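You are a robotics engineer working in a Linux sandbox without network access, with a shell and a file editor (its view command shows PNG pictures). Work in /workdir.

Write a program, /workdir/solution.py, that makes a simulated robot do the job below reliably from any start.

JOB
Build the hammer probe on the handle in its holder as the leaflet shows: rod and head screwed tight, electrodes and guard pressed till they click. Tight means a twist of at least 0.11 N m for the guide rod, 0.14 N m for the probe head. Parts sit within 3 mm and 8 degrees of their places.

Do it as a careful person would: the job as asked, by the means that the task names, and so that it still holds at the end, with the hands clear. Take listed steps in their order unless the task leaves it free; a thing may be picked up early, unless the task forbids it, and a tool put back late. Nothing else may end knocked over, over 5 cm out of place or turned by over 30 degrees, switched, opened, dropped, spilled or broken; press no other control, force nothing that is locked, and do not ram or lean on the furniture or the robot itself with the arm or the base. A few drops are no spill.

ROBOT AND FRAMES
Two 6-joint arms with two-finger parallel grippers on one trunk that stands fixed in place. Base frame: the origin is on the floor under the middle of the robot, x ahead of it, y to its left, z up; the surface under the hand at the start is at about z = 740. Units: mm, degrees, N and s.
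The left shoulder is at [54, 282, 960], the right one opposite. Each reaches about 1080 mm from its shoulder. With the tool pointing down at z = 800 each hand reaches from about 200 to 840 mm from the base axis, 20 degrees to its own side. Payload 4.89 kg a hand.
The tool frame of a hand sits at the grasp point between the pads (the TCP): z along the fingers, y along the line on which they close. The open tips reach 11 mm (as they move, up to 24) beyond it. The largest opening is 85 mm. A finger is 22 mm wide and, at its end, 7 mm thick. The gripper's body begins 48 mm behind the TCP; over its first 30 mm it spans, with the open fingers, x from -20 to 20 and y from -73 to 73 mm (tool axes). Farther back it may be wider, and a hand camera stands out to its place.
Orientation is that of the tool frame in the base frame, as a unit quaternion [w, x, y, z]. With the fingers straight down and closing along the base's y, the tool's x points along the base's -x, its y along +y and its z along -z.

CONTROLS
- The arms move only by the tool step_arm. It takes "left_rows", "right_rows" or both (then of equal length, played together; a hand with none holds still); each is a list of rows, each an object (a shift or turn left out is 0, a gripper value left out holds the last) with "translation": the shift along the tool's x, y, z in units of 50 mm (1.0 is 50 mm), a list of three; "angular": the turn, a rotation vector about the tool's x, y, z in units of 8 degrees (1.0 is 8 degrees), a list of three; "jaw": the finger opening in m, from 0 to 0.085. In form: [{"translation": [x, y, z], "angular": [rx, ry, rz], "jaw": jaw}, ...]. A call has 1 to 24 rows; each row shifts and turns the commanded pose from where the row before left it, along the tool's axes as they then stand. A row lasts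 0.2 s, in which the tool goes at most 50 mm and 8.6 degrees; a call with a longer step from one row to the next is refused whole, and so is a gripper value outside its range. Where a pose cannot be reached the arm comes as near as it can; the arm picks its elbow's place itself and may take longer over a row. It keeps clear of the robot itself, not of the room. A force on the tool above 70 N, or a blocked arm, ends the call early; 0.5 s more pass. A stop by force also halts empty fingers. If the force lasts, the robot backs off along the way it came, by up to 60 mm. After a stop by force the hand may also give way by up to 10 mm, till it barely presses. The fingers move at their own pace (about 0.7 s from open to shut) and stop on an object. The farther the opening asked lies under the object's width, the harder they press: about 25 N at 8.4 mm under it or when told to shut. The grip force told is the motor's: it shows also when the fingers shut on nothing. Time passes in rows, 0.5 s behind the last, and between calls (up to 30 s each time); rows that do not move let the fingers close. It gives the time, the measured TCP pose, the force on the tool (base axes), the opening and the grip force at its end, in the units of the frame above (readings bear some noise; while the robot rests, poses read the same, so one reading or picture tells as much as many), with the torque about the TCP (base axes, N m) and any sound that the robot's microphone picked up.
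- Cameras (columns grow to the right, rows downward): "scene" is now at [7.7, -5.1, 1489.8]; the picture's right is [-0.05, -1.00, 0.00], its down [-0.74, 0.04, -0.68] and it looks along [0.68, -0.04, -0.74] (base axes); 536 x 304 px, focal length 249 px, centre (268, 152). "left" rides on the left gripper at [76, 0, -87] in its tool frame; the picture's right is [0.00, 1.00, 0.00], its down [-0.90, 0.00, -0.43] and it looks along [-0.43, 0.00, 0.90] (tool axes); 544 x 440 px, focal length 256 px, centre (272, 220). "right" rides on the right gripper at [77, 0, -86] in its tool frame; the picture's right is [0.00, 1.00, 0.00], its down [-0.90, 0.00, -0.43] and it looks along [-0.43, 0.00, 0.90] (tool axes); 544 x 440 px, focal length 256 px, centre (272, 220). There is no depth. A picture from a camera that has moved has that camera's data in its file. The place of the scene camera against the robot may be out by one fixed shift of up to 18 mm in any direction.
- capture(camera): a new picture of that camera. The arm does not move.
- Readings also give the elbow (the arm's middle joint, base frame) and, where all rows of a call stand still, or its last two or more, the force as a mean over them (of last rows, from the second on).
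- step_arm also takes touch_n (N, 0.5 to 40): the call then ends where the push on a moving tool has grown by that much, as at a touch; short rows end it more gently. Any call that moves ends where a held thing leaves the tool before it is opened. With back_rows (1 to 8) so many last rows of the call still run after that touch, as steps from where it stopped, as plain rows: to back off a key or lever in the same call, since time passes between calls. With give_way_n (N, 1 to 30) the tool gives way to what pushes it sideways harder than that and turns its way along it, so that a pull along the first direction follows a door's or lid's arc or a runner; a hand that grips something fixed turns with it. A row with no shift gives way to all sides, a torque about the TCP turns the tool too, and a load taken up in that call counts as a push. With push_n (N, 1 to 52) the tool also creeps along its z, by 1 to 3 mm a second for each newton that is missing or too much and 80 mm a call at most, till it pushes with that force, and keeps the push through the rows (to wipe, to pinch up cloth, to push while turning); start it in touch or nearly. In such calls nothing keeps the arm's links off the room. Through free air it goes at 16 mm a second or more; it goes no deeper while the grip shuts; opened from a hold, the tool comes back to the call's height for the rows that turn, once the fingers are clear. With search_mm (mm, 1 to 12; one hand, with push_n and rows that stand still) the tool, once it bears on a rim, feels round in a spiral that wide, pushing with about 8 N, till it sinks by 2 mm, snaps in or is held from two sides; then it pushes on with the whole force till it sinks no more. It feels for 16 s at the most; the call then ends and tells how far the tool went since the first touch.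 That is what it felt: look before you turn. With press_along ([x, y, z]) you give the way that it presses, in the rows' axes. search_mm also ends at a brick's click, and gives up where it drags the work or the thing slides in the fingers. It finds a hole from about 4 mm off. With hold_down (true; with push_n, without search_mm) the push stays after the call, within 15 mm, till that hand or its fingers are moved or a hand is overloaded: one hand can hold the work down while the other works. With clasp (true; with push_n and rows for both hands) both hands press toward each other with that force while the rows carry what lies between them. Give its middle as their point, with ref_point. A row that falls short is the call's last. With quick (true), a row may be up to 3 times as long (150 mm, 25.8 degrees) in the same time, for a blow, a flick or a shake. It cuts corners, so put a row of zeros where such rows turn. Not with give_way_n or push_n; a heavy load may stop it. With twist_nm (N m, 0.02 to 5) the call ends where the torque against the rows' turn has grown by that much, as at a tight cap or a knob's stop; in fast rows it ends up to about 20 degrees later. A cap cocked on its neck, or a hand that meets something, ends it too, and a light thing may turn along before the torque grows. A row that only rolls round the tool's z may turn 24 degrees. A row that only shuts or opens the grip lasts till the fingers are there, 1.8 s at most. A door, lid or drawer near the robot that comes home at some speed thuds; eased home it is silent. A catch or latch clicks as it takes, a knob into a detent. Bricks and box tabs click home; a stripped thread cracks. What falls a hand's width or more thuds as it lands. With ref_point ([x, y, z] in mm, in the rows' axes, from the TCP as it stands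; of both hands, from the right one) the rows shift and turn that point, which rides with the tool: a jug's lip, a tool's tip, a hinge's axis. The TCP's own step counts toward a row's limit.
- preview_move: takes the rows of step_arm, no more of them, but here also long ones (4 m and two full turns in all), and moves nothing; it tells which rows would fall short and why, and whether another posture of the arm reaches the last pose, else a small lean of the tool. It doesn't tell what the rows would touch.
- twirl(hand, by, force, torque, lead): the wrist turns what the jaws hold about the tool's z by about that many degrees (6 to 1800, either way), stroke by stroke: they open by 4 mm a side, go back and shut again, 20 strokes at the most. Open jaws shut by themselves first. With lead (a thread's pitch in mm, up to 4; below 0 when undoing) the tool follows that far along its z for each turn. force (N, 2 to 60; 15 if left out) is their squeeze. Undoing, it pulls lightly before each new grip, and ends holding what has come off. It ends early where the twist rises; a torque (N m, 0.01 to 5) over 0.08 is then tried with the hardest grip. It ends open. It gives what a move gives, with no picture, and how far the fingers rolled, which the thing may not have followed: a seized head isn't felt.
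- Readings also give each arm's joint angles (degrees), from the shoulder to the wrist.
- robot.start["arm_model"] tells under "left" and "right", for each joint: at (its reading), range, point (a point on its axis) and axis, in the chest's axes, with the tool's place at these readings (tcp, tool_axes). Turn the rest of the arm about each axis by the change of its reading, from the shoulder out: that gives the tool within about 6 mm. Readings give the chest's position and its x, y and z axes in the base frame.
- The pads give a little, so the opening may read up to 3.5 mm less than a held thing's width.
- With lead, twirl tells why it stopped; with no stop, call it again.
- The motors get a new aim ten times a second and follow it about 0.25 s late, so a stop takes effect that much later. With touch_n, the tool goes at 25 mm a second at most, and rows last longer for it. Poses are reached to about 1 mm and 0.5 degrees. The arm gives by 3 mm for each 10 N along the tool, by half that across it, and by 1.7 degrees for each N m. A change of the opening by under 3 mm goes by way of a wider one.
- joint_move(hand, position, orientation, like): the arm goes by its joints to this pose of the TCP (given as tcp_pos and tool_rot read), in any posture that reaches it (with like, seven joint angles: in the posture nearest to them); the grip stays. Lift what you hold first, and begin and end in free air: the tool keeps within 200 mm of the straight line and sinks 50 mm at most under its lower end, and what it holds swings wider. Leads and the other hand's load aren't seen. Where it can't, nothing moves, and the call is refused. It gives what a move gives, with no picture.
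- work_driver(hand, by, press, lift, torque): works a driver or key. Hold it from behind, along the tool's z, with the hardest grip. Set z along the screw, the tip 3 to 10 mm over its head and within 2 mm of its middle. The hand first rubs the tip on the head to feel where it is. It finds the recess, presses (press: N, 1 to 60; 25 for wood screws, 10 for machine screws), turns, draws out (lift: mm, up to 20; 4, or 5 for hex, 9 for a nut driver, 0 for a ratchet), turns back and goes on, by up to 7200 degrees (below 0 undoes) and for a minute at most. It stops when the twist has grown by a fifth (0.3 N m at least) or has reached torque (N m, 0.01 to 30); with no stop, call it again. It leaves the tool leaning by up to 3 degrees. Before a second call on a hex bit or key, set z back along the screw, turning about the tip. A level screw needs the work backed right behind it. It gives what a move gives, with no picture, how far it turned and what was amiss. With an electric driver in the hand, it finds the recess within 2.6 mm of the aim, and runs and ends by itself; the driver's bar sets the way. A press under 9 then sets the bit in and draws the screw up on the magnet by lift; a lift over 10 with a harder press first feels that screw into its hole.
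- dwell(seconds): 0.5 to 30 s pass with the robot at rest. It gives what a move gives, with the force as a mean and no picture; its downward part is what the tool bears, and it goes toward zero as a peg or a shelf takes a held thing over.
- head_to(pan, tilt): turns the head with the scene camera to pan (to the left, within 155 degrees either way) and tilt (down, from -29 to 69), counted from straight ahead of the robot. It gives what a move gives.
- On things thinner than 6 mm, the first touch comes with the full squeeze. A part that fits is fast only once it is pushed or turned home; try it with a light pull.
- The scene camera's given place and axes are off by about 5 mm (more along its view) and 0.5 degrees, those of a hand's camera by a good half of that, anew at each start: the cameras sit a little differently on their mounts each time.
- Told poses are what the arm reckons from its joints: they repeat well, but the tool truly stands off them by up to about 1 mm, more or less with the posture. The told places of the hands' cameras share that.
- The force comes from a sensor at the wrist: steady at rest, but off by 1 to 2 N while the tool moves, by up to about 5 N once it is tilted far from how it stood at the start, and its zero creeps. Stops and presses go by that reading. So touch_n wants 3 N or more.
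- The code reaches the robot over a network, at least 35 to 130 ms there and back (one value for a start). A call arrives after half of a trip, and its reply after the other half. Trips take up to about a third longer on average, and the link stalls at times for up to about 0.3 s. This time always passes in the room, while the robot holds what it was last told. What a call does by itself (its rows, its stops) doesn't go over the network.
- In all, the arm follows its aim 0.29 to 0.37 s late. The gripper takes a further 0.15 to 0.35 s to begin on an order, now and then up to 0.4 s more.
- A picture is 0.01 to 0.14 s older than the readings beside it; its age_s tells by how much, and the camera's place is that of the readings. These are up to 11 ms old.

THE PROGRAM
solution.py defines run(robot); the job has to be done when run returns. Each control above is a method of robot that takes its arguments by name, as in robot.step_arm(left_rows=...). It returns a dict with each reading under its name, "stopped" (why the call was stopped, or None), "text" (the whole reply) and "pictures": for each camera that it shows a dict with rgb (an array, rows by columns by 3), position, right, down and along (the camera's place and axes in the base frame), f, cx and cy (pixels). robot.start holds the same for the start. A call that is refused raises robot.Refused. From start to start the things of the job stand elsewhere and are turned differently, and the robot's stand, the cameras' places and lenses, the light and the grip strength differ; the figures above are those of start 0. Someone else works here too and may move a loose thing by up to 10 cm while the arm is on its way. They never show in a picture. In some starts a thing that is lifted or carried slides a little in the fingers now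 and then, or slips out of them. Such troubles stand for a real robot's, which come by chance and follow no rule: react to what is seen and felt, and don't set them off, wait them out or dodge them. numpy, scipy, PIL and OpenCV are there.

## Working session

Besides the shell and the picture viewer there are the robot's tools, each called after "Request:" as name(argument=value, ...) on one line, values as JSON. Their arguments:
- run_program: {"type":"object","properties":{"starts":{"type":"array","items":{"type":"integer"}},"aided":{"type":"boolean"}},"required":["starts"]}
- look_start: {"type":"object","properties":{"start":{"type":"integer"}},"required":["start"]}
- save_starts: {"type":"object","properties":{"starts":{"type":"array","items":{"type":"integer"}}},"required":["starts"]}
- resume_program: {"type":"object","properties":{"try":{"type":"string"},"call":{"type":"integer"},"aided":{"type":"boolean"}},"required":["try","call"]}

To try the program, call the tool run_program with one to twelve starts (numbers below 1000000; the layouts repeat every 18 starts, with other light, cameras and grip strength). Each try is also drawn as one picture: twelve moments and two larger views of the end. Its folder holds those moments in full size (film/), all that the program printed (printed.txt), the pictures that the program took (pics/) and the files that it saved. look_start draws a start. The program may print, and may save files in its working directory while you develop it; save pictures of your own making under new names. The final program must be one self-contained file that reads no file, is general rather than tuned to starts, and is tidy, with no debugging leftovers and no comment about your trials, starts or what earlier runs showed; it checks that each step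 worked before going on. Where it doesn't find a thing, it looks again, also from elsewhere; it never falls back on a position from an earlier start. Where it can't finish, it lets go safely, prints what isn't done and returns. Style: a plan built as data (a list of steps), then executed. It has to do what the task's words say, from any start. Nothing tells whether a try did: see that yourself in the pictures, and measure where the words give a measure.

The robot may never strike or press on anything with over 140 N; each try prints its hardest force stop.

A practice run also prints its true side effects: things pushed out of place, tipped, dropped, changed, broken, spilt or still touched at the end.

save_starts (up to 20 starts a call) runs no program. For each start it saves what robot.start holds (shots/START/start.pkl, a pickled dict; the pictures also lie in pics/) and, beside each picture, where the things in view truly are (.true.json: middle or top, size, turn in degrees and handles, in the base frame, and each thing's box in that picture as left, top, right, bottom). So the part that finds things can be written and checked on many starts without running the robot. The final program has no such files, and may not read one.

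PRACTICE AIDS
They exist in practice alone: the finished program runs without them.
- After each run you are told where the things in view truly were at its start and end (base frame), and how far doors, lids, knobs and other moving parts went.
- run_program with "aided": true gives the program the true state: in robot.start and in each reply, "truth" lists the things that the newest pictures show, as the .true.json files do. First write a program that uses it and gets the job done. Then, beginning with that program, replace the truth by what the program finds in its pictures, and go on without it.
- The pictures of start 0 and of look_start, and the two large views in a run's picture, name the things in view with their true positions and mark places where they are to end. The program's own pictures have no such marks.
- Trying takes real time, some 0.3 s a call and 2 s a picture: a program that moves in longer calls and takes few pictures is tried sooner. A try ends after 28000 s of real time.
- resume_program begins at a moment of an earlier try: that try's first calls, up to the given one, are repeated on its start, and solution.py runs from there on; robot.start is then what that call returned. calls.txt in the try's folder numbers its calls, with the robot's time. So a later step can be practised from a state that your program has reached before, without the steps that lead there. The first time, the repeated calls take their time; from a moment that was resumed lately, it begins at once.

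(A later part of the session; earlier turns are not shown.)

```bash
cd /workdir && cat src/50_find.py src/60_grip.py
```

```text
# ---------------------------------------------------------------------------------- finding things

GRID = 3
CALIBRATION_SHOTS = ((170, (0, 15)), (190, (35, 60)), (260, (20, 45)), (180, (35, 60)), (170, (20, 45)), (240, (30, 60)))
CLOSE_SHOTS = ((180, (0, 50)), (180, (0, 50)))


def overview(cell, stray):
    """Views of the whole board from above, from places that stray by so much from the usual ones."""
    views = []
    for arm in cell.arms:
        for ahead in (-120, 90):
            target = apply(cell.board, np.array([ahead, 150 * arm.side, 0]) + cell.random.uniform(-stray, stray, 3) * (X + Y))
            views += cell.observe(arm, target, [(380, (0, 30))])
    return views


def seeds(cell, views, shape, height):
    """The likely places of the shape, best first, from how the views look at this height over the floor."""
    x, y = np.meshgrid(np.arange(-270, 240, GRID), np.arange(-430, 430, GRID))
    points = apply(cell.board, np.stack([x, y, 0 * x], axis=-1))
    points[..., 2] = cell.floor(points) + height
    share, seen = np.sum([view.likeness(points, shape.colour) for view in views], axis=0)
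    level, size = share / (seen + 0.3), 0.6 * shape.radius / GRID
    blobs = ndimage.gaussian_filter(level, size) - ndimage.gaussian_filter(level, 3 * size)
    peaks = (blobs == ndimage.maximum_filter(blobs, int(3 * size) + 3)) & (blobs > 0.03)
    return points[peaks][np.argsort(-blobs[peaks])]


def restings(cell, shape, point, fallen):
    """The ways in which the shape may rest at the point: upright, or if it may have fallen, any way."""
    ways = [(0, 0, shape.height / 2)] if shape.stands else []
    if fallen:
        ways += [(heading, 30, shape.height / 2 + 2) for heading in range(0, 360, 90) if ways]
        ways += [(0, 180, shape.height / 2)] * (shape.stands and not shape.reversible)
        ways += [(heading, 90, shape.radius) for heading in range(0, 180 if shape.reversible else 360, 20)]
    under = point * (X + Y) + cell.floor(point) * Z
    return [Body(shape, shift(under + height * Z) @ turn(heading * Z) @ turn(tilt * Y) @ spin @ shift(-shape.height / 2 * Z))
            for heading, tilt, height in ways for spin in shape.spins]


def best_fit(guesses, views, span, plausible):
    """The best of the guesses that is plausible after fitting, and its merit."""
    best, merit = None, 0
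    for guess, _ in sorted((sweep(guess, views, span) for guess in guesses), key=lambda pair: -pair[1])[:3]:
        body, score = refine(guess, views, reaches=(5, 4, 3, 2, 2))
        score *= min(0.4 + coloured(body, views), 1) * plausible(body)
        if score > merit:
            best, merit = body, score
    return best, merit


def find_station(cell, views):
    """Find the handle in its holder and the board under it, and calibrate both cameras on them."""
    station = joined((HOLDER, 0, 0), (HANDLE, 0, 0))
    guesses = [Body(station, shift((x, y, cell.board[2, 3]))) for x, y, _ in seeds(cell, views, HOLDER, 15)[:5]]
    feet = []
    for arm in reversed(cell.arms):
        own = [view for view in views if view.arm is arm]
        rough, score = max((sweep(guess, own, 22) for guess in guesses), key=lambda pair: pair[1], default=(None, 0))
        if score > 0.15:
            cell.settle(board_under(rough.at(0), own))
            close = cell.observe(arm, cell.probe.at(55), CALIBRATION_SHOTS, without=[cell.probe])
            found, score = calibrate(arm, close, rough)
        if score < 0.3:
            raise Failed(f'the {arm.name} camera does not show the handle')
        feet.append(found.at(0))
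    cell.settle(board_under(np.mean(feet, axis=0), views))
    cell.calibrated = True


def board_under(foot, views):
    """The board's frame, turned about the handle's foot so that its rim lies on that in the views."""
    corners = BOARD[0] + BOARD[1] * np.array([(1, 1, 1), (-1, 1, 1), (-1, -1, 1), (1, -1, 1), (1, 1, 1)])
    rim = np.concatenate([np.linspace(a, b, 30) for a, b in itertools.pairwise(corners)])
    tangents = np.repeat(unit(np.diff(corners, axis=0)), 30, axis=0)

    def turned(heading):
        (more,), score = fit(views, lambda eye: (rim, tangents),
                             lambda x, view: inv(view.pose) @ shift(foot) @ turn((heading + x[0]) * Z), (3,), (9, 5, 3))
        return score, heading + more

    return shift(foot) @ turn(max(map(turned, range(-40, 41, 4)))[1] * Z)


def find_parts(cell, views, shapes):
    """Find these loose parts anew. Tells which of them are still missing."""
    built = [body for body in (cell.probe, cell.pending) if body]
    views = [view.behind(np.vstack([body.balls() for body in built])) for view in views]
    cell.loose, missing = [], []
    for shape in sorted(set(shapes), key=lambda each: (each.colour == 'steel', -each.radius)):
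        wanted, steel = shapes.count(shape), shape.colour == 'steel'
        fits = []
        for fallen in (False, True):
            taken = Solids([item for body in (cell.holder, *built, *cell.loose) for item in body.solids()])
            if not fallen and shape is ROD:
                fits.append(best_fit([Body(ROD, cell.board @ IN_CRADLES)], views, 10, cell.rests))
            places = seeds(cell, views, shape, shape.radius if fallen else shape.height if steel else np.mean(shape.bulk[1:3]))
            for place in places[taken.distance(places) > 5][:10]:
                fits.append(best_fit(restings(cell, shape, place, fallen), views, 12 + shape.height / 6, cell.rests))
            found = []
            for body, merit in sorted(fits, key=lambda pair: -pair[1]):
                if (merit > (0.21 if fallen else 0.25) and len(found) < wanted and taken.distance(body.middle[None])[0] > 3
                        and all(norm(body.middle - other.middle) > 1.5 * shape.radius for other in found)):
                    found.append(body)
            if len(found) == wanted:
                break
        cell.loose += found
        missing += [shape] * (wanted - len(found))
    return missing


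def survey(cell, shapes):
    """Find the loose parts, from other places if some do not show."""
    for stray in (25, 70, 110):
        cell.loose = None
        views = overview(cell, stray)
        if not cell.calibrated:
            find_station(cell, views)
        if not find_parts(cell, views, shapes):
            return


def inspect(cell, part):
    """Take a close look at a loose part, which may lie any way, and correct its pose."""
    views = cell.observe(cell.nearest(part.middle), part.middle, CLOSE_SHOTS, without=[part])
    views = [view.behind(cell.probe.balls()) for view in views]
    found, merit = best_fit([part, *restings(cell, part.shape, part.middle, True)], views, 8, cell.rests)
    if merit < 0.2:
        raise Failed(f'the {part.shape.name} is not where it was')
    flipped = part.shape.reversible and found.axis[2] < 0
    part.pose = found.pose @ about(part.shape.height / 2 * Z, 180 * X * flipped)
    return views


def confirm(part, views):
    """Check that the newest view still shows the part in its place, and correct its pose by all views."""
    shown, _ = project(views[-1], partial(outline, part.shape), inv(views[-1].pose) @ part.pose)
    seen, score = refine(part, views[-1:], (3, 3, 3, 3, 3, 3), (7, 4, 3, 2))
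    if len(shown) > 25 and (score < 0.17 or norm(seen.middle - part.middle) > 5):
        raise Failed(f'the {part.shape.name} has moved')
    part.pose = refine(part, views, (2, 2, 2, 3, 3, 3), (3, 2, 2))[0].pose


# --------------------------------------------------------------------------------- handling things

BACK, LIFT = 75, 80  # how far before a grasp the hand lines up, and how high it lifts
LEANS = (0, *(sign * lean for lean in (12, 24, 36, 48, 60, 75, 90, 105, 135) for sign in (1, -1)), 180)
SPINS = np.array([turn(spin * Z) for spin in range(0, 360, 15)])


@dataclass(eq=False)
class Grasp:
    """A way for an arm to hold a shape, but for its spin about the shape's axis."""
    arm: Arm
    shape: Shape
    height: float   # of the point on the shape's axis that lies between the pads
    depth: float    # of that point behind the finger tips
    width: float
    lean: float = 0    # of the tool against the axis; at 0 it comes from the top
    offset: float = 0  # of the point from the pads' middle
    play: float = 9    # between the shape and each open finger

    @property
    def opening(self):
        return self.width + 2 * self.play

    @property
    def hold(self):
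        """The tool's pose in the shape's frame."""
        return shift(self.height * Z) @ pointing(0, self.lean) @ shift((-self.offset, 0, self.depth - tip(self.width)))

    @property
    def load(self):
        return Body(self.shape, inv(self.hold))

    def fits(self, tool, solids, without, others):
        """Whether the open hand can come to this pose among the solids, and shut there among those without the shape."""
        way = np.array([tool @ shift(-back * Z) for back in (0, 8, 20, 40)])
        return (self.arm.fits(way[:1], self.width, without, 1.2, others) and self.arm.fits(way, self.opening, solids, 1.2, others)
                and self.arm.fits(tool @ shift(-BACK * Z), self.opening, solids, TRAVEL_MARGIN, others))

    def approach(self, tool):
        self.arm.set_gap(self.opening)
        self.arm.travel(tool @ shift(-BACK * Z))

    def advance(self, tool):
        self.arm.grasp = self
        self.arm.line(tool @ shift(-40 * Z))
        if self.arm.line(tool, 5, touch_n=7, rest=1):
            raise Failed(f'the {self.arm.name} hand met something on its way to the {self.shape.name}')
        self.arm.tare()

    def shut(self, squeeze=None):
        self.arm.set_gap(self.width - (squeeze or self.shape.squeeze))
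        if not -3 < self.arm.gap - self.width < 2.5:
            raise Failed(f'the {self.arm.name} hand did not get hold of the {self.shape.name}')


def grasps(arm, shape, leans=LEANS):
    """All ways to hold the shape, each with a penalty for being less firm than the best."""
    for rank, grip in enumerate(shape.grips):
        for lean, play in itertools.product(leans, (9, 4)):
            for offset in (0, 6 * np.sign(lean)) if lean % 90 else (0,):
                penalty = 10 * rank + 0.4 * abs(lean) + 10 * bool(lean % 90) + 2 * abs(offset) + 4 * (9 - play)
                yield Grasp(arm, shape, *grip, lean, offset, play), penalty


def choose_pick(cell, part, uses):
    """The best grasp and tool pose to pick the part up with, for the first of the uses that any is good for."""
    solids, without = cell.solids(), cell.solids([part])
    choices = []
    for arm in cell.arms:
        for grasp, penalty in grasps(arm, part.shape):
            tools = part.pose @ SPINS @ grasp.hold
            postures, reached = arm.solve(tools)
            tilts = angle(tools[:, :3, 2], -Z)
            costs = penalty + 0.6 * tilts + 0.3 * arm.effort(postures) + 12 * (arm is not cell.nearest(part.middle))
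            costs += cell.random.uniform(0, 8 * cell.setbacks, len(costs))
            choices += [(costs[k], grasp, tools[k]) for k in np.flatnonzero(reached & (tilts < 80))]
    choices.sort(key=lambda choice: choice[0])
    others = {arm: cell.other(arm).parked_balls() for arm in cell.arms}

    @cache
    def fits(index):
        _, grasp, tool = choices[index]
        lifted = np.array([shift(up * Z) @ tool for up in (15, 35, LIFT)])
        return (grasp.fits(tool, solids, without, others[grasp.arm]) and grasp.arm.fits(lifted, grasp.width, without, 1.2)
                and grasp.arm.fits(lifted[-1], grasp.width, without, TRAVEL_MARGIN, others[grasp.arm], grasp.load))

    for use in map(cache, uses):
        for index, (_, grasp, tool) in enumerate(choices):
            if fits(index) and use(grasp):
                return grasp, tool
    raise Failed(f'neither hand can get at the {part.shape.name}')


def take(cell, grasp, tool, part, views):
    """Shut the hand on the part, watching that it is still there."""
    arm, hold = grasp.arm, inv(part.pose) @ tool
    for move in (grasp.approach, grasp.advance):
        move(part.pose @ hold)
        views = [*views, cell.look(arm)]
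        confirm(part, views)
    miss = (inv(arm.pose) @ part.pose @ hold)[:3, 3]
    grasp.shut()
    arm.load = Body(part.shape, shift(miss * (X + Z)) @ inv(hold))


def pick(cell, part, uses):
    views = inspect(cell, part)
    grasp, tool = choose_pick(cell, part, uses)
    arm = grasp.arm
    cell.other(arm).park()
    take(cell, grasp, tool, part, views)
    cell.loose.remove(part)
    arm.line(shift(15 * Z) @ arm.pose, 5)
    arm.line(shift((LIFT - 15) * Z) @ arm.pose)
    return arm


def let_go(arm, way):
    """Open the hand and draw it away."""
    opening, arm.grasp, arm.load = arm.grasp.opening, None, None
    arm.set_gap(opening)
    arm.line(shift(way) @ arm.pose, 12)


def setting(cell, grasp, load, tilts=(0,)):
    """A tool pose in which the load rests on a free spot of the board, at the first of the tilts that has one."""
    arm, solids, others = grasp.arm, cell.solids(), cell.other(grasp.arm).parked_balls()
    spots = apply(cell.board, np.array([(x, y, 0) for x in range(-150, 1, 25) for y in range(-250, 251, 25)]))
    room = Solids(cell.things()).distance(spots + 10 * Z)
    costs = norm(spots - cell.board[:3, 3] + 100 * X, axis=1) / 6 - np.minimum(room, 70)
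    for tilt, spot in itertools.product(tilts, spots[np.argsort(costs)[:12]]):
        rest = Body(load.shape, turn(tilt * Y) @ shift(-load.shape.height / 2 * Z))
        tools = shift(spot - rest.lowest * Z) @ SPINS @ rest.pose @ (SPINS[::6] if tilt else SPINS[:1])[:, None] @ inv(load.pose)
        tools = tools.reshape(-1, 4, 4)
        postures, reached = arm.solve(tools)
        tools = tools[reached & (tools[:, 2, 2] < -0.2)][np.argsort(arm.effort(postures)[reached & (tools[:, 2, 2] < -0.2)])]
        for tool in tools:
            if (grasp.fits(tool, solids, solids, others)
                    and arm.fits(shift(LIFT * Z) @ tool, grasp.width, solids, TRAVEL_MARGIN, others, load)):
                return tool
    return None


def set_down(cell, arm, tool):
    cell.other(arm).park()
    arm.travel(shift(LIFT * Z) @ tool)
    arm.line(shift(14 * Z) @ tool)
    arm.line(shift(-2 * Z) @ tool, 2, touch_n=4)
    cell.loose.append(arm.held)
    let_go(arm, -BACK * tool[:3, 2])


def meeting(cell, giving, load, wanted):
    """Tool poses for the giver and the taker, and the taker's grasp, to pass the load from hand to hand."""
    giver, taker = giving.arm, cell.other(giving.arm)
    taking, solids = Grasp(taker, load.shape, *load.shape.grips[0]), cell.solids()
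    if not wanted(taking):
        return None
    places = [cell.board[:3, 3] * (1, 0, 1) + place for place in ((-80, 0, 170), (-130, 0, 210), (-190, 0, 260))]
    for place, tilt, heading in itertools.product(places, (45, 65, 30), (90, 125, 55)):
        frame = shift(place) @ turn(heading * taker.side * Z) @ turn(tilt * Y) @ shift(-load.shape.height / 2 * Z)
        gives, takes = frame @ SPINS[::2] @ inv(load.pose), frame @ SPINS[::2] @ taking.hold
        for give in sorted(gives, key=lambda tool: tool[2, 2]):
            away = np.array([give @ shift(-back * Z) for back in (0, 15, 40, BACK)])
            if giver.fits(away, giving.opening, solids, TRAVEL_MARGIN) and giver.fits(give, giving.width, solids, TRAVEL_MARGIN, load=load):
                postures = giver.solve(away)[0]
                others = np.vstack([*giver.balls(postures, giving.opening), *giver.balls(postures[:1], giving.width)])
                for k in np.argsort(taker.effort(taker.solve(takes)[0])):
                    if taking.fits(takes[k], solids, solids, others):
                        return give, inv(give) @ takes[k], taking
    return None


def hand_over(cell, giver, wanted):
    """Pass the load to the other hand, which takes it from the top."""
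    plan = meeting(cell, giver.grasp, giver.load, wanted)
    if plan is None:
        raise Failed(f'the {giver.load.shape.name} cannot be turned the right way up')
    give, relative, taking = plan
    taker, hold = taking.arm, inv(giver.load.pose) @ relative
    taker.park()
    giver.travel(give)
    taking.approach(giver.held.pose @ hold)
    views = [cell.look(giver), cell.look(taker)]
    giver.sight_load(views)
    take(cell, taking, giver.held.pose @ hold, giver.held, views)
    let_go(giver, -BACK * give[:3, 2])
    giver.park()
    return taker
```

```bash
cd /workdir && cat src/70_mount.py src/80_plan.py
```

```text
# ------------------------------------------------------------------------------ mounting the parts

HOVER = 30       # how far over the probe's top a part is brought
PITCH = 1.5      # of both threads
ROLL_END = 160   # how far the wrist rolls either way
RETRIES = ((0, 0), (0, 0), (1.5, 0), (-1.5, 0), (0, 1.5), (0, -1.5))  # where a part is tried, off its aim


@dataclass(frozen=True)
class Step:
    """One step of the leaflet. Heights are those of the part's foot over the handle's foot."""
    text: str
    shape: Shape
    fasten: Callable
    entry: float        # where it would meet a rim, if it were off its place
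    start: float        # where it comes to rest before it is fastened
    seat: float         # where it ends
    side: float = 0     # how far it sits beside the probe's axis
    twist: float = 0    # the torque to screw it to
    collar: tuple = ()  # a thicker grip for that torque

    def place(self, cell, height=None):
        return cell.probe.pose @ shift((self.side, 0, self.seat if height is None else height))

    def height_of(self, cell, body):
        return apply(inv(cell.probe.pose), body.at(0))[2]

    def room(self, cell):
        """The room that the part may take up on the probe, before it is in its place."""
        top = self.entry + self.shape.height
        return Body(Shape('room', top, ((self.side, self.seat, top, self.shape.radius, 0),)), cell.probe.pose)


def descent(cell, step, load, spin, low):
    """Tool poses along the way on which the load is lowered onto the probe, down to that height."""
    heights = np.linspace(low, cell.probe.shape.height + HOVER, 5)
    return np.array([step.place(cell, height) @ spin @ inv(load.pose) for height in heights])


def mounting(cell, step, grasp, load, spins=SPINS):
    """The spin about its axis at which the load can be brought onto the probe, and the height at which
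    the hand has to let go of it. None, if it cannot be mounted as it is held."""
    arm, solids, others = grasp.arm, cell.solids([cell.pending], grow=0), cell.other(grasp.arm).parked_balls()
    if angle(load.axis, -Z) > (9 if step.twist else 115):
        return None
    postures, reached = arm.solve(step.place(cell) @ spins @ inv(load.pose))
    costs = np.abs(postures[:, 5] - ROLL_END) if step.twist else arm.effort(postures)
    lows = np.arange(step.seat, step.entry - 15, 6) if step.fasten is slide else [step.seat]
    for low, spin in itertools.product(lows, spins[reached][np.argsort(costs[reached])]):
        tools = descent(cell, step, load, spin, low - 2 * (step.fasten is slide))
        if all(arm.fits(tools, gap, solids, 1.2, others) for gap in (grasp.width, grasp.opening)):
            return spin, low
    return None


def mounts(cell, step, grasp):
    return mounting(cell, step, grasp, grasp.load) is not None


def fetch(cell, step):
    """Get the part into a hand that can mount it. If it cannot be picked up that way, it is set down
    upright in between, or passed from hand to hand."""
    direct = partial(mounts, cell, step)

    def stands(grasp):
        return step.shape.stands and abs(grasp.lean) < 70 and setting(cell, grasp, grasp.load) is not None

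    def passes(grasp):
        return abs(grasp.lean) >= 90 and meeting(cell, grasp, grasp.load, direct) is not None

    for _ in range(4):
        arm = cell.carrier()
        if arm is None:
            parts = sorted((part for part in cell.loose if part.shape is step.shape),
                           key=lambda part: norm(part.middle - cell.probe.at(0)))
            if not parts:
                raise Failed(f'the {step.shape.name} is nowhere to be seen')
            arm = pick(cell, parts[cell.setbacks // 2 % len(parts)], (direct, stands, passes))
        if mounting(cell, step, arm.grasp, arm.load):
            return arm
        tool = setting(cell, arm.grasp, arm.load) if step.shape.stands else None
        if tool is None:
            hand_over(cell, arm, direct)
        else:
            set_down(cell, arm, tool)
    raise Failed(f'the {step.shape.name} cannot be held the right way')


def sight_probe(cell, views):
    """Correct the pose of the probe, which can rock and turn in its holder."""
    views = [view.behind(cell.holder.balls()) for view in views]
    probe, score = refine(cell.probe, views, (2, 2, 0.7, 1, 1, 3), (7, 5, 3, 2, 2), frame=cell.probe.pose)
    if score < 0.15:
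        raise Failed('the probe is not to be seen in its holder')
    cell.probe = probe


def watch(cell, arm, target, way):
    """Bring the other hand's camera to look at the target from the side that the arm's own camera judges
    least well, clear of the arm on its way."""
    other, own = cell.other(arm), (apply(arm.pose, CAMERA) - target) * (X + Y)
    unlike = [target + sign * unit(own) + 0.4 * Z for sign in (1, -1)]
    swept = arm.balls(arm.solve(way)[0], arm.gap).reshape(-1, 4)
    for distance, apart in ((190, 60), (230, 60), (200, 35), (270, 20), (330, 20)):
        pose = cell.viewpoint(other, target, distance, (55, 85), unlike, apart, [cell.probe], swept)
        if pose is not None:
            return other.travel(pose)


def hold_handle(cell, arm, step):
    """Let the other hand hold the handle, out of the way of the arm as it turns the part."""
    holder, solids, without = cell.other(arm), cell.solids(), cell.solids([cell.probe])
    postures = arm.solve(step.place(cell) @ SPINS[::2] @ inv(arm.load.pose))[0]
    others = arm.balls(postures, arm.grasp.opening).reshape(-1, 4)
    choices = []
    for lean, play in itertools.product((50, 42, 58, 35, -50), (11, 5)):
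        grasp = Grasp(holder, HANDLE, *HANDLE.grips[0], lean, play=play)
        tools = cell.probe.pose @ SPINS @ grasp.hold
        costs = angle(tools[:, :3, 2] * (X + Y), (0.15, -holder.side, 0)) + abs(lean - 50) + 4 * (11 - play)
        choices += [(cost + cell.random.uniform(0, 10 * cell.setbacks), grasp, tool) for cost, tool in zip(costs, tools)]
    for _, grasp, tool in sorted(choices, key=lambda choice: choice[0]):
        if grasp.fits(tool, solids, without, others):
            grasp.approach(tool)
            grasp.advance(tool)
            return grasp.shut()
    raise Failed('there is no room to hold the handle')


def bring_on(cell, arm, step):
    """Put the held part onto the probe, aiming by both hands' cameras, and fasten it."""
    spin, low = mounting(cell, step, arm.grasp, arm.load)
    other, hover = cell.other(arm), cell.probe.shape.height + HOVER

    def tool(height, miss=(0, 0)):
        return step.place(cell, height) @ shift((*miss, 0)) @ spin @ inv(arm.load.pose)

    other.park()
    arm.travel(tool(hover))
    if step.twist:
        hold_handle(cell, arm, step)
    for miss in RETRIES:
        if not step.twist:
            watch(cell, arm, step.place(cell, step.entry)[:3, 3], descent(cell, step, arm.load, spin, step.entry + 6))
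        for height in (hover, step.entry + 14):
            arm.line(tool(height), 8, rest=1)
            views = [cell.look(each) for each in cell.arms]
            arm.sight_load([view.behind(cell.probe.balls()) for view in views])
            sight_probe(cell, [view.behind(arm.held.balls()) for view in views])
            _, low = mounting(cell, step, arm.grasp, arm.load, spin[None]) or (None, None)
            if low is None:
                raise Failed(f'the {step.shape.name} has shifted in the hand')
        if not step.twist:
            other.park()
        arm.line(tool(step.entry + 6, miss), 3, rest=2)
        arm.tare()
        goal = max(low, step.start) - 1.5
        if not arm.line(tool(max(goal, step.entry - 20), miss), 2, touch_n=4) and goal < step.entry - 20:
            arm.line(tool(goal, miss), 4, touch_n=5)
        if step.height_of(cell, arm.held) < min(step.entry - 3.5, goal + 12) or step.entry - step.start < 3:
            if step.fasten(cell, arm, step):
                return
        arm.line(shift((hover - step.height_of(cell, arm.held)) * cell.probe.axis) @ arm.pose, 6)
    raise Failed(f'the {step.shape.name} does not go on')


def take_up(cell, step, part, views):
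    """Take hold of a part that was left on the probe unfinished, and fasten it."""
    grasp, tool = choose_pick(cell, part, [partial(mounts, cell, step)])
    arm = grasp.arm
    cell.other(arm).park()
    take(cell, grasp, tool, part, views)
    cell.pending = None
    if step.twist:
        hold_handle(cell, arm, step)
    if step.fasten is slide or step.height_of(cell, part) > step.start + 4 or not step.fasten(cell, arm, step):
        raise Failed(f'the {step.shape.name} has to be put on anew')


def holds(cell, arm):
    """Pull lightly at the part, and tell whether it is fast."""
    for _ in range(5):
        arm.line(shift(1.5 * cell.probe.axis) @ arm.pose, 1, rest=4)
        if (arm.idle - arm.reading('ft_force')) @ cell.probe.axis > 3.3:
            return True
    return False


def slide(cell, arm, step):
    """Let a part that is threaded on the rod slide home."""
    let_go(arm, (cell.probe.shape.height + HOVER - step.height_of(cell, arm.held)) * cell.probe.axis)
    return True


def press(cell, arm, step):
    """Press a part home till it clicks. Tells whether it is fast."""
    for _ in range(3):
        if not cell.fast:
            arm.line(shift(-5 * cell.probe.axis) @ arm.pose, 1, touch_n=4)
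    if not cell.fast and not holds(cell, arm):
        return False
    cell.fast = True
    let_go(arm, (step.shape.height + 10) * cell.probe.axis)
    return True


def swing(cell, arm, body, degrees, **options):
    """Turn the hand about the axis of the body between its pads, the way that tightens."""
    middle = apply(arm.pose, body.at(arm.grasp.height))
    turns = np.linspace(0, -degrees, 2 + int(abs(degrees) / 8))
    return arm.follow(np.array([about(middle, each * cell.probe.axis) @ arm.pose for each in turns]), **options)


def roll(arm, end, step=24, lead=0, **options):
    """Roll the wrist to that angle by so many degrees a row, following a thread of that lead."""
    degrees = arm.posture[5] - end
    count = int(abs(degrees) / step) + 1
    row = {'angular': [0, 0, degrees / count / 8], 'translation': [0, 0, lead * degrees / count / 360 / 50]}
    return arm.play([row] * count, **options)


def screw(cell, arm, step):
    """Start the thread and run the part down it, then tighten it. Tells whether the thread took."""
    if step.collar or step.height_of(cell, arm.held) > step.seat + 2:
        stroke = arm.posture[5] + ROLL_END
        swing(cell, arm, arm.load, stroke, push_n=4, twist_nm=0.12)
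        part = arm.held
        if not holds(cell, arm):
            swing(cell, arm, arm.load, arm.posture[5] + ROLL_END - stroke)
            return False
        arm.load = None
        run_down(cell, arm, step, part)
    arm.load = None
    tighten(cell, arm, step)
    cell.fast = True
    let_go(cell.other(arm), -BACK * cell.other(arm).pose[:3, 2])
    return True


def run_down(cell, arm, step, part):
    """Centre the hand on the part, and turn it stroke by stroke until it meets its seat."""
    grasp = arm.grasp
    arm.set_gap(grasp.opening)
    upright = turn(np.degrees(np.cross(cell.probe.axis, arm.pose[:3, 2]))) @ arm.pose
    arm.line(shift(part.at(grasp.height) - apply(upright, grasp.load.at(grasp.height))) @ upright, 3)
    turns = (step.height_of(cell, part) - step.seat) / PITCH + 2.5
    for _ in range(int(turns * 180 / ROLL_END)):
        arm.set_gap(grasp.opening)
        roll(arm, ROLL_END)
        grasp.shut()
        if roll(arm, -ROLL_END, 13.5, PITCH, twist_nm=0.1):
            return


def twist_on(cell, arm):
    """The torque about the probe's axis that the arm's hand feels."""
    arm.play([{}] * 3)
    lever = arm.pose[:3, 3] - apply(arm.pose, arm.grasp.load.at(arm.grasp.height))
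    return (arm.reading('ft_torque') + np.cross(lever / 1000, arm.reading('ft_force'))) @ cell.probe.axis


def tighten(cell, arm, step):
    """Turn the part in small steps, by its collar if it has one, until the hand feels the step's torque."""
    grasp, span = arm.grasp, 100
    if step.collar:
        let_go(arm, (step.shape.height - grasp.height + 40) * cell.probe.axis)
        cell.pending = Body(step.shape, step.place(cell))
        grasp, tool, span = choose_tightening(cell, arm, step)
        grasp.approach(tool)
        grasp.advance(tool)
    turned = 0
    for _ in range(6):
        arm.set_gap(grasp.opening)
        if step.collar:
            swing(cell, arm, grasp.load, -turned)
        else:
            roll(arm, max(arm.posture[5], span - ROLL_END))
        zero, turned, torque = twist_on(cell, arm), 0, 0
        grasp.shut()
        while turned < span and torque < step.twist:
            more = 1.5 if torque > 0.1 or not turned else 3 if torque > 0.05 else 8
            swing(cell, arm, grasp.load, more)
            turned, torque = turned + more, twist_on(cell, arm) - zero
        if torque >= step.twist:
            return let_go(arm, -BACK * arm.pose[:3, 2])
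    raise Failed(f'the {step.shape.name} does not get tight')


def choose_tightening(cell, arm, step):
    """A grasp on the collar from the side, with the tool's pose and how far it can swing from there."""
    solids, without, others = cell.solids(grow=0), cell.solids([cell.pending], grow=0), cell.other(arm).present_balls()
    best = 0, None, None
    for lean in (50, 42, 58, 35):
        grasp = Grasp(arm, step.shape, *step.collar, lean)
        tools = cell.pending.pose @ SPINS @ grasp.hold
        free = [grasp.fits(tool, solids, without, others) for tool in tools]
        for k, tool in enumerate(tools):
            span = 15 * (len(list(itertools.takewhile(bool, (free[k - n] for n in range(7))))) - 1)
            if span > best[0]:
                best = span, grasp, tool
        if best[0] >= 60:
            break
    if best[0] < 15:
        raise Failed(f'there is no room to tighten the {step.shape.name}')
    return best[1], best[2], best[0] - 6


# ---------------------------------------------------------------------------------------- the plan

ATTEMPTS = 8  # at each step
PLAN = (
    Step('screw the guide rod into the handle', ROD, screw, 78, 77, 68, twist=0.19, collar=(25, 7.4, 22)),
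    Step('slide the first buffer onto the rod', BUFFER, slide, 202, 91, 91),
    Step('slide the weight onto the rod', WEIGHT, slide, 202, 103, 103),
    Step('slide the second buffer onto the rod', BUFFER, slide, 202, 165, 165),
    Step('screw the probe head onto the rod', HEAD, screw, 202, 196, 190, twist=0.22),
    Step('press the first electrode into the head', ELECTRODE, press, 219, 210, 210, side=12.5),
    Step('press the second electrode into the head', ELECTRODE, press, 219, 210, 210, side=-12.5),
    Step('press the guard onto the head', GUARD, press, 255, 206, 206),
)


def examine(cell, step):
    """Look at the probe. Gives the step's part as it sits there, or None if it is not there, and the views."""
    cell.pending = step.room(cell)
    target = step.place(cell, step.seat + step.shape.height / 2)[:3, 3]
    views = cell.observe(cell.nearest(target), target, ((200, (35, 60)), (200, (45, 75))), without=[cell.probe, cell.pending])
    sight_probe(cell, [view.behind(Body(step.shape, step.place(cell)).balls()) for view in views])
    guesses = [Body(step.shape, step.place(cell, height) @ spin)
               for height in np.arange(step.seat, step.entry + 1, 4) for spin in step.shape.spins]
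    part, merit = best_fit(guesses, views, 2, lambda body: step.height_of(cell, body) > step.seat - 4
                           and norm(apply(inv(step.place(cell)), body.middle)[:2]) < 8)
    cell.pending = part if merit > 0.24 else None
    return cell.pending, views


def is_done(cell, step, part):
    return (part is not None and (cell.fast or step.fasten is slide)
            and norm(part.at(0) - step.place(cell)[:3, 3]) < 2.7 and angle(part.axis, cell.probe.axis) < 6)


def carry_out(cell, step, shapes):
    """Do one step, or what a setback has left of it, and see that it is done."""
    part, views = examine(cell, step) if cell.pending else (None, [])
    if not is_done(cell, step, part):
        cell.fast = False
        if not cell.carrier() and all(body.shape is not step.shape for body in cell.loose or ()):
            survey(cell, shapes[bool(part):])
        if part:
            take_up(cell, step, part, views)
        else:
            bring_on(cell, fetch(cell, step), step)
        part, _ = examine(cell, step)
        if not is_done(cell, step, part):
            raise Failed(f'the {step.shape.name} is not fast in its place')
    spin = rotvec_of(inv(cell.probe.pose) @ part.pose) * Z * (step.shape is HEAD)
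    cell.probe = Body(joined((cell.probe.shape, 0, 0), (step.shape, step.side, step.seat)), cell.probe.pose @ turn(spin))
    cell.pending, cell.fast = None, False


def stand_back(cell):
    """Free the hands from whatever they are at, and take them out of the way. The handle is let go last."""
    for arm in sorted(cell.arms, key=lambda each: (bool(each.grasp) and each.grasp.shape is HANDLE, bool(each.load))):
        if arm.load and not arm.line(shift(8 * Z) @ arm.pose, 2, touch_n=12):
            near = norm((arm.held.middle - cell.probe.at(0))[:2]) < 40
            clear = cell.probe.at(cell.probe.shape.height + HOVER if near else LIFT)[2]
            arm.line(shift(max(clear - arm.held.lowest, 0) * Z) @ arm.pose, 8)
            continue
        if arm.grasp:
            let_go(arm, -BACK * arm.pose[:3, 2])
        arm.park()


def recover(cell, step):
    """After a setback a part that is not in a hand may be anywhere, on the probe too."""
    stand_back(cell)
    if not cell.carrier():
        cell.loose, cell.pending = None, step.room(cell) if cell.calibrated else None


def finish(cell):
    """Put down what is still held, and leave the hands clear."""
    stand_back(cell)
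    arm = cell.carrier()
    if arm:
        tool = setting(cell, arm.grasp, arm.load, (0, 90, 180, 55)[not arm.load.shape.stands:])
        if tool is None:
            raise Failed(f'there is no place for the {arm.load.shape.name}')
        set_down(cell, arm, tool)
        arm.park()


def run(robot):
    cell = Cell(robot)
    steps = list(PLAN)
    while steps and cell.setbacks < ATTEMPTS:
        try:
            if cell.setbacks:
                recover(cell, steps[0])
            carry_out(cell, steps[0], [step.shape for step in steps])
            print('Done:', steps.pop(0).text)
            cell.setbacks = 0
        except (Failed, robot.Refused) as trouble:
            print(f'Setback ({steps[0].text}): {trouble}')
            cell.setbacks += 1
    for _ in range(3):
        try:
            finish(cell)
            break
        except (Failed, robot.Refused) as trouble:
            print(f'Setback (clear the hands): {trouble}')
    for step in steps:
        print('Not done:', step.text)
```

```bash
cd /workdir && cat dev/log.py dev/few.py dev/rec.py dev/summ.py dev/t_plan.py dev/build.py; ls runs; ls runs/019_* | head -30
```

```text
# ---- dev logging trailer
import pickle,time,sys,traceback,builtins,os
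TR=[]; REC=[]; VIS=[]; G={}
def tr(*a):
    TR.append('%d %.0f '%(G.get('n',0),G.get('t',0))+' '.join(str(x) for x in a))
def r1(x): return np.round(np.asarray(x,float),1).tolist()
_print=builtins.print
def print(*a):
    tr('>>',*a)
    if not str(a[0]).startswith('Done'): _print('[%d]'%G.get('n',0),*a)
NAMES={'guide rod':'guide rod','buffer':'rubber buffer','slide weight':'slide weight','probe head':'probe head','electrode':'electrode','guard':'electrode guard','handle':'probe handle'}
def truth_err(body):
    T=[t for t in G.get('truth',{}).values() if t['name']==NAMES.get(body.shape.name,'probe handle')]
    if not T: return ''
    mid=body.at(39) if body.shape.name=='probe' else body.middle
    t=min(T,key=lambda t:norm(mid-t['centre']))
    return 'err%s tilt %.0f/%s yaw %.0f/%s'%(r1(mid-t['centre']),angle(body.axis,Z),t['tilt'],np.degrees(np.arctan2(body.pose[1,0],body.pose[0,0])),t['yaw'])
class Rec:
    def __init__(s,r): s.r=r; s.start=r.start; s.Refused=r.Refused
    def __getattr__(s,k):
        def f(**a):
            G['n']=G.get('n',0)+1
            try: o=getattr(s.r,k)(**a)
            except s.r.Refused as e: tr('REFUSED',k,e); raise
            G['t']=o.get('t',G.get('t',0))
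            if o.get('truth'):
                names={t['name'] for t in o['truth']}
                old={kk:t for kk,t in G.get('truth',{}).items() if t['name'] not in names}
                G['truth']={**old,**{(t['name'],i):t for i,t in enumerate(o['truth'])}} if k=='capture' else G.get('truth',{})
            oo={kk:v for kk,v in o.items() if kk!='pictures'}
            if k=='capture':
                pic=dict(o['pictures'][a['camera']]); pic['rgb']=cv2.imencode('.jpg',pic['rgb'],[cv2.IMWRITE_JPEG_QUALITY,98,cv2.IMWRITE_JPEG_SAMPLING_FACTOR,cv2.IMWRITE_JPEG_SAMPLING_FACTOR_444])[1]; oo['pic']=pic
                o['pictures'][a['camera']]['idx']=G['n']
            REC.append((G['n'],k,a,oo))
            if k=='step_arm':
                h='left' if 'left_rows' in a else 'right'; rows=a[h+'_rows']
                heard=[l for l in o['text'].splitlines() if l.startswith('heard')]
                oth='right' if h=='left' else 'left'
                tr('  ',h[0],len(rows),{kk:v for kk,v in a.items() if not kk.endswith('_rows')} or '',('jaw %.1f'%(rows[0]['jaw']*1000)) if 'jaw' in rows[0] else '',
                   'p',r1(o[h+'_tcp_pos']),'F',r1(o[h+'_ft_force']),'Tz',o[h+'_ft_torque'][2],'oF',r1(o[oth+'_ft_force']),o[oth+'_ft_torque'][2],'gap',o[h+'_finger_gap'],o[h+'_grip_force'],(o['stopped'] or '')[:60],*heard)
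            return o
        return f
_vi=View.__init__
def _vinit(s,picture,arm): _vi(s,picture,arm); s.idx=picture.get('idx')
View.__init__=_vinit
def dump(x):
    if isinstance(x,View): return ('view',x.idx,x.arm.name,x.arm.mount.copy(),x.screens.astype(np.float32))
    if isinstance(x,Body): return ('body',tuple(getattr(x.shape,f) for f in x.shape.__dataclass_fields__),x.pose.copy())
    if isinstance(x,(list,tuple)): return [dump(y) for y in x]
    if isinstance(x,Cell): return ('cell',x.board.copy(),dump(x.probe),dump(x.loose))
    if isinstance(x,Shape): return ('shape',x.name)
    if isinstance(x,(Arm,Grasp)) or callable(x): return None
    return x
_refine=refine
def refine(body,views,*a,**k):
    out,score=_refine(body,views,*a,**k); who=sys._getframe(1).f_code.co_name
    if who not in('best_fit',):
        VIS.append(('refine',who,G['n'],dump([body,views]),a,k,dump(out),score))
        tr('refine',who,body.shape.name,[v.idx for v in views],'score %.2f'%score,'moved',r1(out.middle-body.middle),'%.1f'%angle(out.axis,body.axis),truth_err(out))
    return out,score
_best=best_fit
def best_fit(guesses,views,span,ok):
    b,m=_best(guesses,views,span,ok); cell=views[0].arm.cell
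    if sys._getframe(1).f_code.co_name!='find_parts':
        VIS.append(('best_fit',sys._getframe(1).f_code.co_name,G['n'],dump([cell,guesses[0],views]),span,{},dump(b),m))
        tr('best_fit' if sys._getframe(1).f_code.co_name=='inspect' else 'refine examine',guesses[0].shape.name,[v.idx for v in views],'merit %.2f'%m,b and truth_err(b))
    return b,m
_fp=find_parts
def find_parts(cell,views,shapes):
    VIS.append(('find_parts','',G['n'],dump([cell,views,shapes])))
    o=_fp(cell,views,shapes)
    for b in cell.loose: tr('found',b.shape.name,r1(b.middle),truth_err(b))
    tr('missing',[s.name for s in o]); return o
def _wrap(name,show=lambda *a:''):
    f=globals()[name]
    def g(*a,**k):
        tr(name,show(*a)); o=f(*a,**k)
        if isinstance(o,(bool,float,np.floating)): tr(name,'->',o)
        return o
    globals()[name]=g
for _n in('survey','find_station','inspect','set_down','hand_over','hold_handle','watch','tighten','examine','stand_back','twist_on','let_go','holds','take_up','press'):
    if _n in globals(): _wrap(_n)
_wrap('take',lambda c,g,*a:(g.arm.name,g.shape.name,g.height,g.lean,g.offset,g.play))
_co=carry_out
def carry_out(cell,step,*a):
    tr('=====',step.text)
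    G.setdefault('states',{})[G.get('n',0)]=dict(step=[s.text for s in PLAN].index(step.text),cell=dump(cell),mounts=[x.mount.copy() for x in cell.arms])
    return _co(cell,step,*a)
def undump(x,views=None):
    if isinstance(x,tuple) and x[0]=='body':
        known={s.name:s for s in(HANDLE,ROD,BUFFER,WEIGHT,HEAD,ELECTRODE,GUARD)}
        return Body(known.get(x[1][0]) or Shape(*x[1]),x[2])
    if isinstance(x,list): return [undump(y) for y in x]
    return x
_run=run
def run(robot):
    t0=time.time()
    try:
        if 'prepare' in globals(): prepare(robot)
        _run(Rec(robot))
    except Exception: _print(traceback.format_exc()[-900:]); tr(traceback.format_exc())
    finally:
        open('trace.txt','w').write('\n'.join(TR)+'\n')
        pickle.dump(dict(rec=REC,vis=VIS,states=G.get('states'),start={k:v for k,v in robot.start.items() if k!='pictures'}),open('rec.pkl','wb'))
        _print('sim %.0f real %.0f cpu %.0f calls %d'%(G.get('t',0),time.time()-t0,time.process_time(),G.get('n',0)))
ATTEMPTS=4
import pickle,types,cv2,numpy as np
import sol
from sol import *
from data import mont,draw,cell_of
KNOWN={s.name:s for s in(HANDLE,ROD,BUFFER,WEIGHT,HEAD,ELECTRODE,GUARD)}
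class Run:
    def __init__(s,run,start):
        d=pickle.load(open(f'/workdir/runs/{run}_start{start}/rec.pkl','rb')); s.__dict__.update(d); s.by={r[0]:r for r in s.rec}
        s.cell=Cell(types.SimpleNamespace(start=s.start))
    def readings(s,n):
        r=dict(s.start)
        for k,c,a,o in s.rec:
            if k>n: break
            if c!='capture': r.update(o)
        return r
    def view(s,idx,mount=None,screens=None):
        n,k,a,o=s.by[idx]; pic=dict(o['pic']); pic['rgb']=cv2.imdecode(pic['rgb'],1)
        arm=s.cell.arms[a['camera']=='right']
        if mount is not None: arm.mount=mount
        v=View(pic,arm); v.raw=pic['rgb']; v.idx=idx; v.truth=o.get('truth')
        if screens is not None: v.screens=screens
        return v
    def undump(s,x):
        if isinstance(x,tuple):
            if x[0]=='view': return s.view(x[1],x[3],x[4])
            if x[0]=='body': return Body(KNOWN.get(x[1][0]) or Shape(*x[1]),x[2])
            if x[0]=='shape': return KNOWN[x[1]]
            if x[0]=='cell':
                c=s.cell; c.settle(x[1]); c.probe=s.undump(x[2]); c.loose=s.undump(x[3]); return c
        if isinstance(x,list): return [s.undump(y) for y in x]
        return x
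    def show(s,n,who=None,z=3,half=60):
        ims=[]
        for e in s.vis:
            if e[2]==n and e[0]!='find_parts' and (who is None or e[1]==who):
                views=s.undump(e[3])[-1]; b=s.undump(e[6])
                if b: ims+=[draw(v,b,z,half) for v in views[-2:]]
        return ims
if __name__=='__main__':
    import sys
    ims=[]
    for a in sys.argv[1:]:
        run,st,n,*w=a.replace('/',':').split(':'); ims+=Run(run,st).show(int(n),w[0] if w else None,*map(int,w[1:]))
    mont(ims,4)
import sys,re,glob,collections,numpy as np
S=collections.defaultdict(list)
for d in sorted(sum((glob.glob(f'/workdir/runs/{a}_start*') for a in sys.argv[1:]),[])):
    try: L=open(d+'/trace.txt').read().splitlines()
    except OSError: continue
    for l in L:
        m=re.match(r'(\d+) \d+ (refine (\S+)|best_fit) (.+?) \[([\d, ]+)\] (?:score|merit) ([\d.]+).*?(?:err\[(.*?)\] tilt (\d+)/(\d+)|$)',l)
        if m and m[3]!='<genexpr>':
            e=np.array(eval('['+m[7]+']')) if m[7] else np.zeros(3)
            S[(m[3] or 'best_fit')+('1' if m[3]=='confirm' and ',' not in m[5] else ''),m[4]].append((float(m[6]),np.hypot(*e[:2]),abs(e[2]),abs(int(m[8] or 0)-int(m[9] or 0)),d.split('/')[-1].replace('_start','/')+':'+m[1]))
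for k,v in sorted(S.items()):
    a=np.array([x[:4] for x in v])
    print('%-12s %-12s n%3d score %.2f..%.2f (%s) xy %.1f max %.1f (%s) z max %.1f (%s) tilt %d'%(*k,len(v),a[:,0].min(),np.median(a[:,0]),v[a[:,0].argmin()][4],np.median(a[:,1]),a[:,1].max(),v[a[:,1].argmax()][4],a[:,2].max(),v[a[:,2].argmax()][4],a[:,3].max()))
import sys,time,json,traceback,numpy as np
import sol
from sol import *
from fake import Fake
from multiprocessing import Pool
SH={'buffer':BUFFER,'weight':WEIGHT,'head':HEAD,'electrode':ELECTRODE,'guard':GUARD,'rod':ROD}
LOG=[]
def world(cell,T,mod=None):
    H=[t for t in T if t['name']=='probe handle'][0]['centre']; cell.settle(shift((H[0],H[1],749))); L=[]
    for t in T:
        s=SH.get(t['name'].split()[-1])
        if s is None: continue
        R=turn(90*X) if s is ROD else turn(Y*t['tilt']*np.sign(t['centre'][0]-H[0]))@turn(Z*t['yaw'])
        b=Body(s,shift(t['centre'])@R@shift(-Z*s.height/2))
        b.pose=shift(Z*max(0,cell.floor(b.middle)-b.lowest-1.5))@b.pose
        if all(norm(b.middle-o.middle)>8 for o in L): L.append(b)
    for s,n in((ELECTRODE,2),(BUFFER,2)):
        while sum(b.shape is s for b in L)<n: L.append(Body(s,cell.board@shift((-60,-120-40*len(L)%70,0))))
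    if not any(b.shape is ROD for b in L): L.append(Body(ROD,cell.board@IN_CRADLES))
    return L
def patch(mod=None):
    def survey(cell,shapes):
        if cell.probe is None:
            cell.all=world(cell,cell.robot.start['truth'])
            if mod: mod(cell)
            cell.loose=list(cell.all); cell.calibrated=True
        else: raise SystemExit
        for a in cell.arms: a.park()
    sol.survey=survey
    sol.Cell.look=lambda c,a:type('V',(),dict(eye=apply(a.pose,CAMERA),behind=lambda s,b:s))()
    def inspect(cell,part):
        v=cell.observe(cell.nearest(part.middle),part.middle,CLOSE_SHOTS,without=[part])
        if len(v)<2: LOG.append('FEWVIEWS')
        return v
    sol.inspect=inspect; sol.confirm=lambda *a:None; sol.sight_probe=lambda *a:None; sol.Arm.sight_load=lambda *a:None
    def shut(g,squeeze=None):
        g.arm.set_gap(g.width); 
        tag='%s:%s%s%s%s'%(g.shape.name.split()[-1][:3],g.arm.name[0],int(g.lean) or '','o'*bool(g.offset),'n'*(g.play<6))+('@%d'%g.height if g.height!=g.shape.grips[0][0] else '')
        if not LOG or LOG[-1]!=tag: LOG.append(tag)
    sol.Grasp.shut=shut
    def examine(cell,step):
        if cell.setbacks and cell.loose is None: raise SystemExit
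        cell.fast=True
        cell.pending = step.room(cell)
        target = step.place(cell, step.seat + step.shape.height / 2)[:3, 3]
        if len(cell.observe(cell.nearest(target), target, ((200, (35, 60)), (200, (45, 75))), without=[cell.probe,cell.pending]))<2: LOG.append('FEWEXAM')
        return Body(step.shape,step.place(cell)@turn(Z*cell.random.uniform(0,360))),[]
    sol.examine=examine
    tw=iter(np.arange(10000)*0.05); sol.twist_on=lambda c,a:next(tw)
    class Snd(list):
        done=False
    ci=sol.Cell.__init__
    def init(c,r): ci(c,r); c.sounds=Snd()
    sol.Cell.__init__=init
    sol.Cell.latched=lambda c:True
    rd=sol.Arm.reading
    sol.holds=lambda *a:True
    for n in('set_down','hand_over'):
        def w(*a,f=getattr(sol,n),n=n): LOG.append(n.upper()); return f(*a)
        setattr(sol,n,w)
    ct=sol.choose_tightening
    def ctw(*a): r=ct(*a); LOG.append('span%d'%r[2]); return r
    sol.choose_tightening=ctw
    wt=sol.watch
    def ww(c,a,*t):
        p=c.other(a).pose; wt(c,a,*t)
        if (p==c.other(a).pose).all(): LOG.append('NOWATCH')
    sol.watch=ww
    sol.print=lambda *a: a[0].startswith('Done') or LOG.append('\n  !! '+' '.join(a))
def one(s):
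    LOG.clear(); r=Fake(s); t=time.process_time()
    try: run(r)
    except SystemExit: pass
    except Exception: LOG.append(traceback.format_exc())
    return '%d sim %d calls %d cpu %d '%(s,r.r['t'],r.calls,time.process_time()-t)+' '.join(LOG)
if __name__=='__main__':
    patch()
    with Pool(2) as p:
        for o in p.imap(one,[int(a) for a in sys.argv[1:]] or range(18)): print(o,flush=True)
import glob,sys
src=''.join(open(f).read() for f in sorted(glob.glob('/workdir/src/*.py')))
open('/workdir/dev/sol.py','w').write(src.rstrip()+'\n')
for t in sys.argv[1:]: src+='\n\n'+open(t).read()
open('/workdir/solution.py','w').write(src.rstrip()+'\n')
002_start1
003_start0
004_start0
005_start0
006_start18
007_start0
008_start0
009_start0
010_start0
011_start0
012_start0
013_start0
014_start0
015_start0
016_start1
016_start10
016_start11
017_start0
017_start12
017_start13
017_start15
017_start17
017_start2
017_start29
017_start3
017_start5
017_start7
017_start8
017_start9
018_start0
018_start2
018_start3
018_start5
019_start24
019_start25
019_start26
019_start27
019_start28
019_start29
019_start30
019_start31
019_start32
019_start33
019_start34
019_start35
runs/019_start24:
calls.txt
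film
film.png
pics
printed.txt
rec.pkl
solution.py
trace.txt

runs/019_start25:
calls.txt
film
film.png
pics
printed.txt
rec.pkl
solution.py
trace.txt

runs/019_start26:
calls.txt
film
film.png
pics
printed.txt
rec.pkl
solution.py
trace.txt
```

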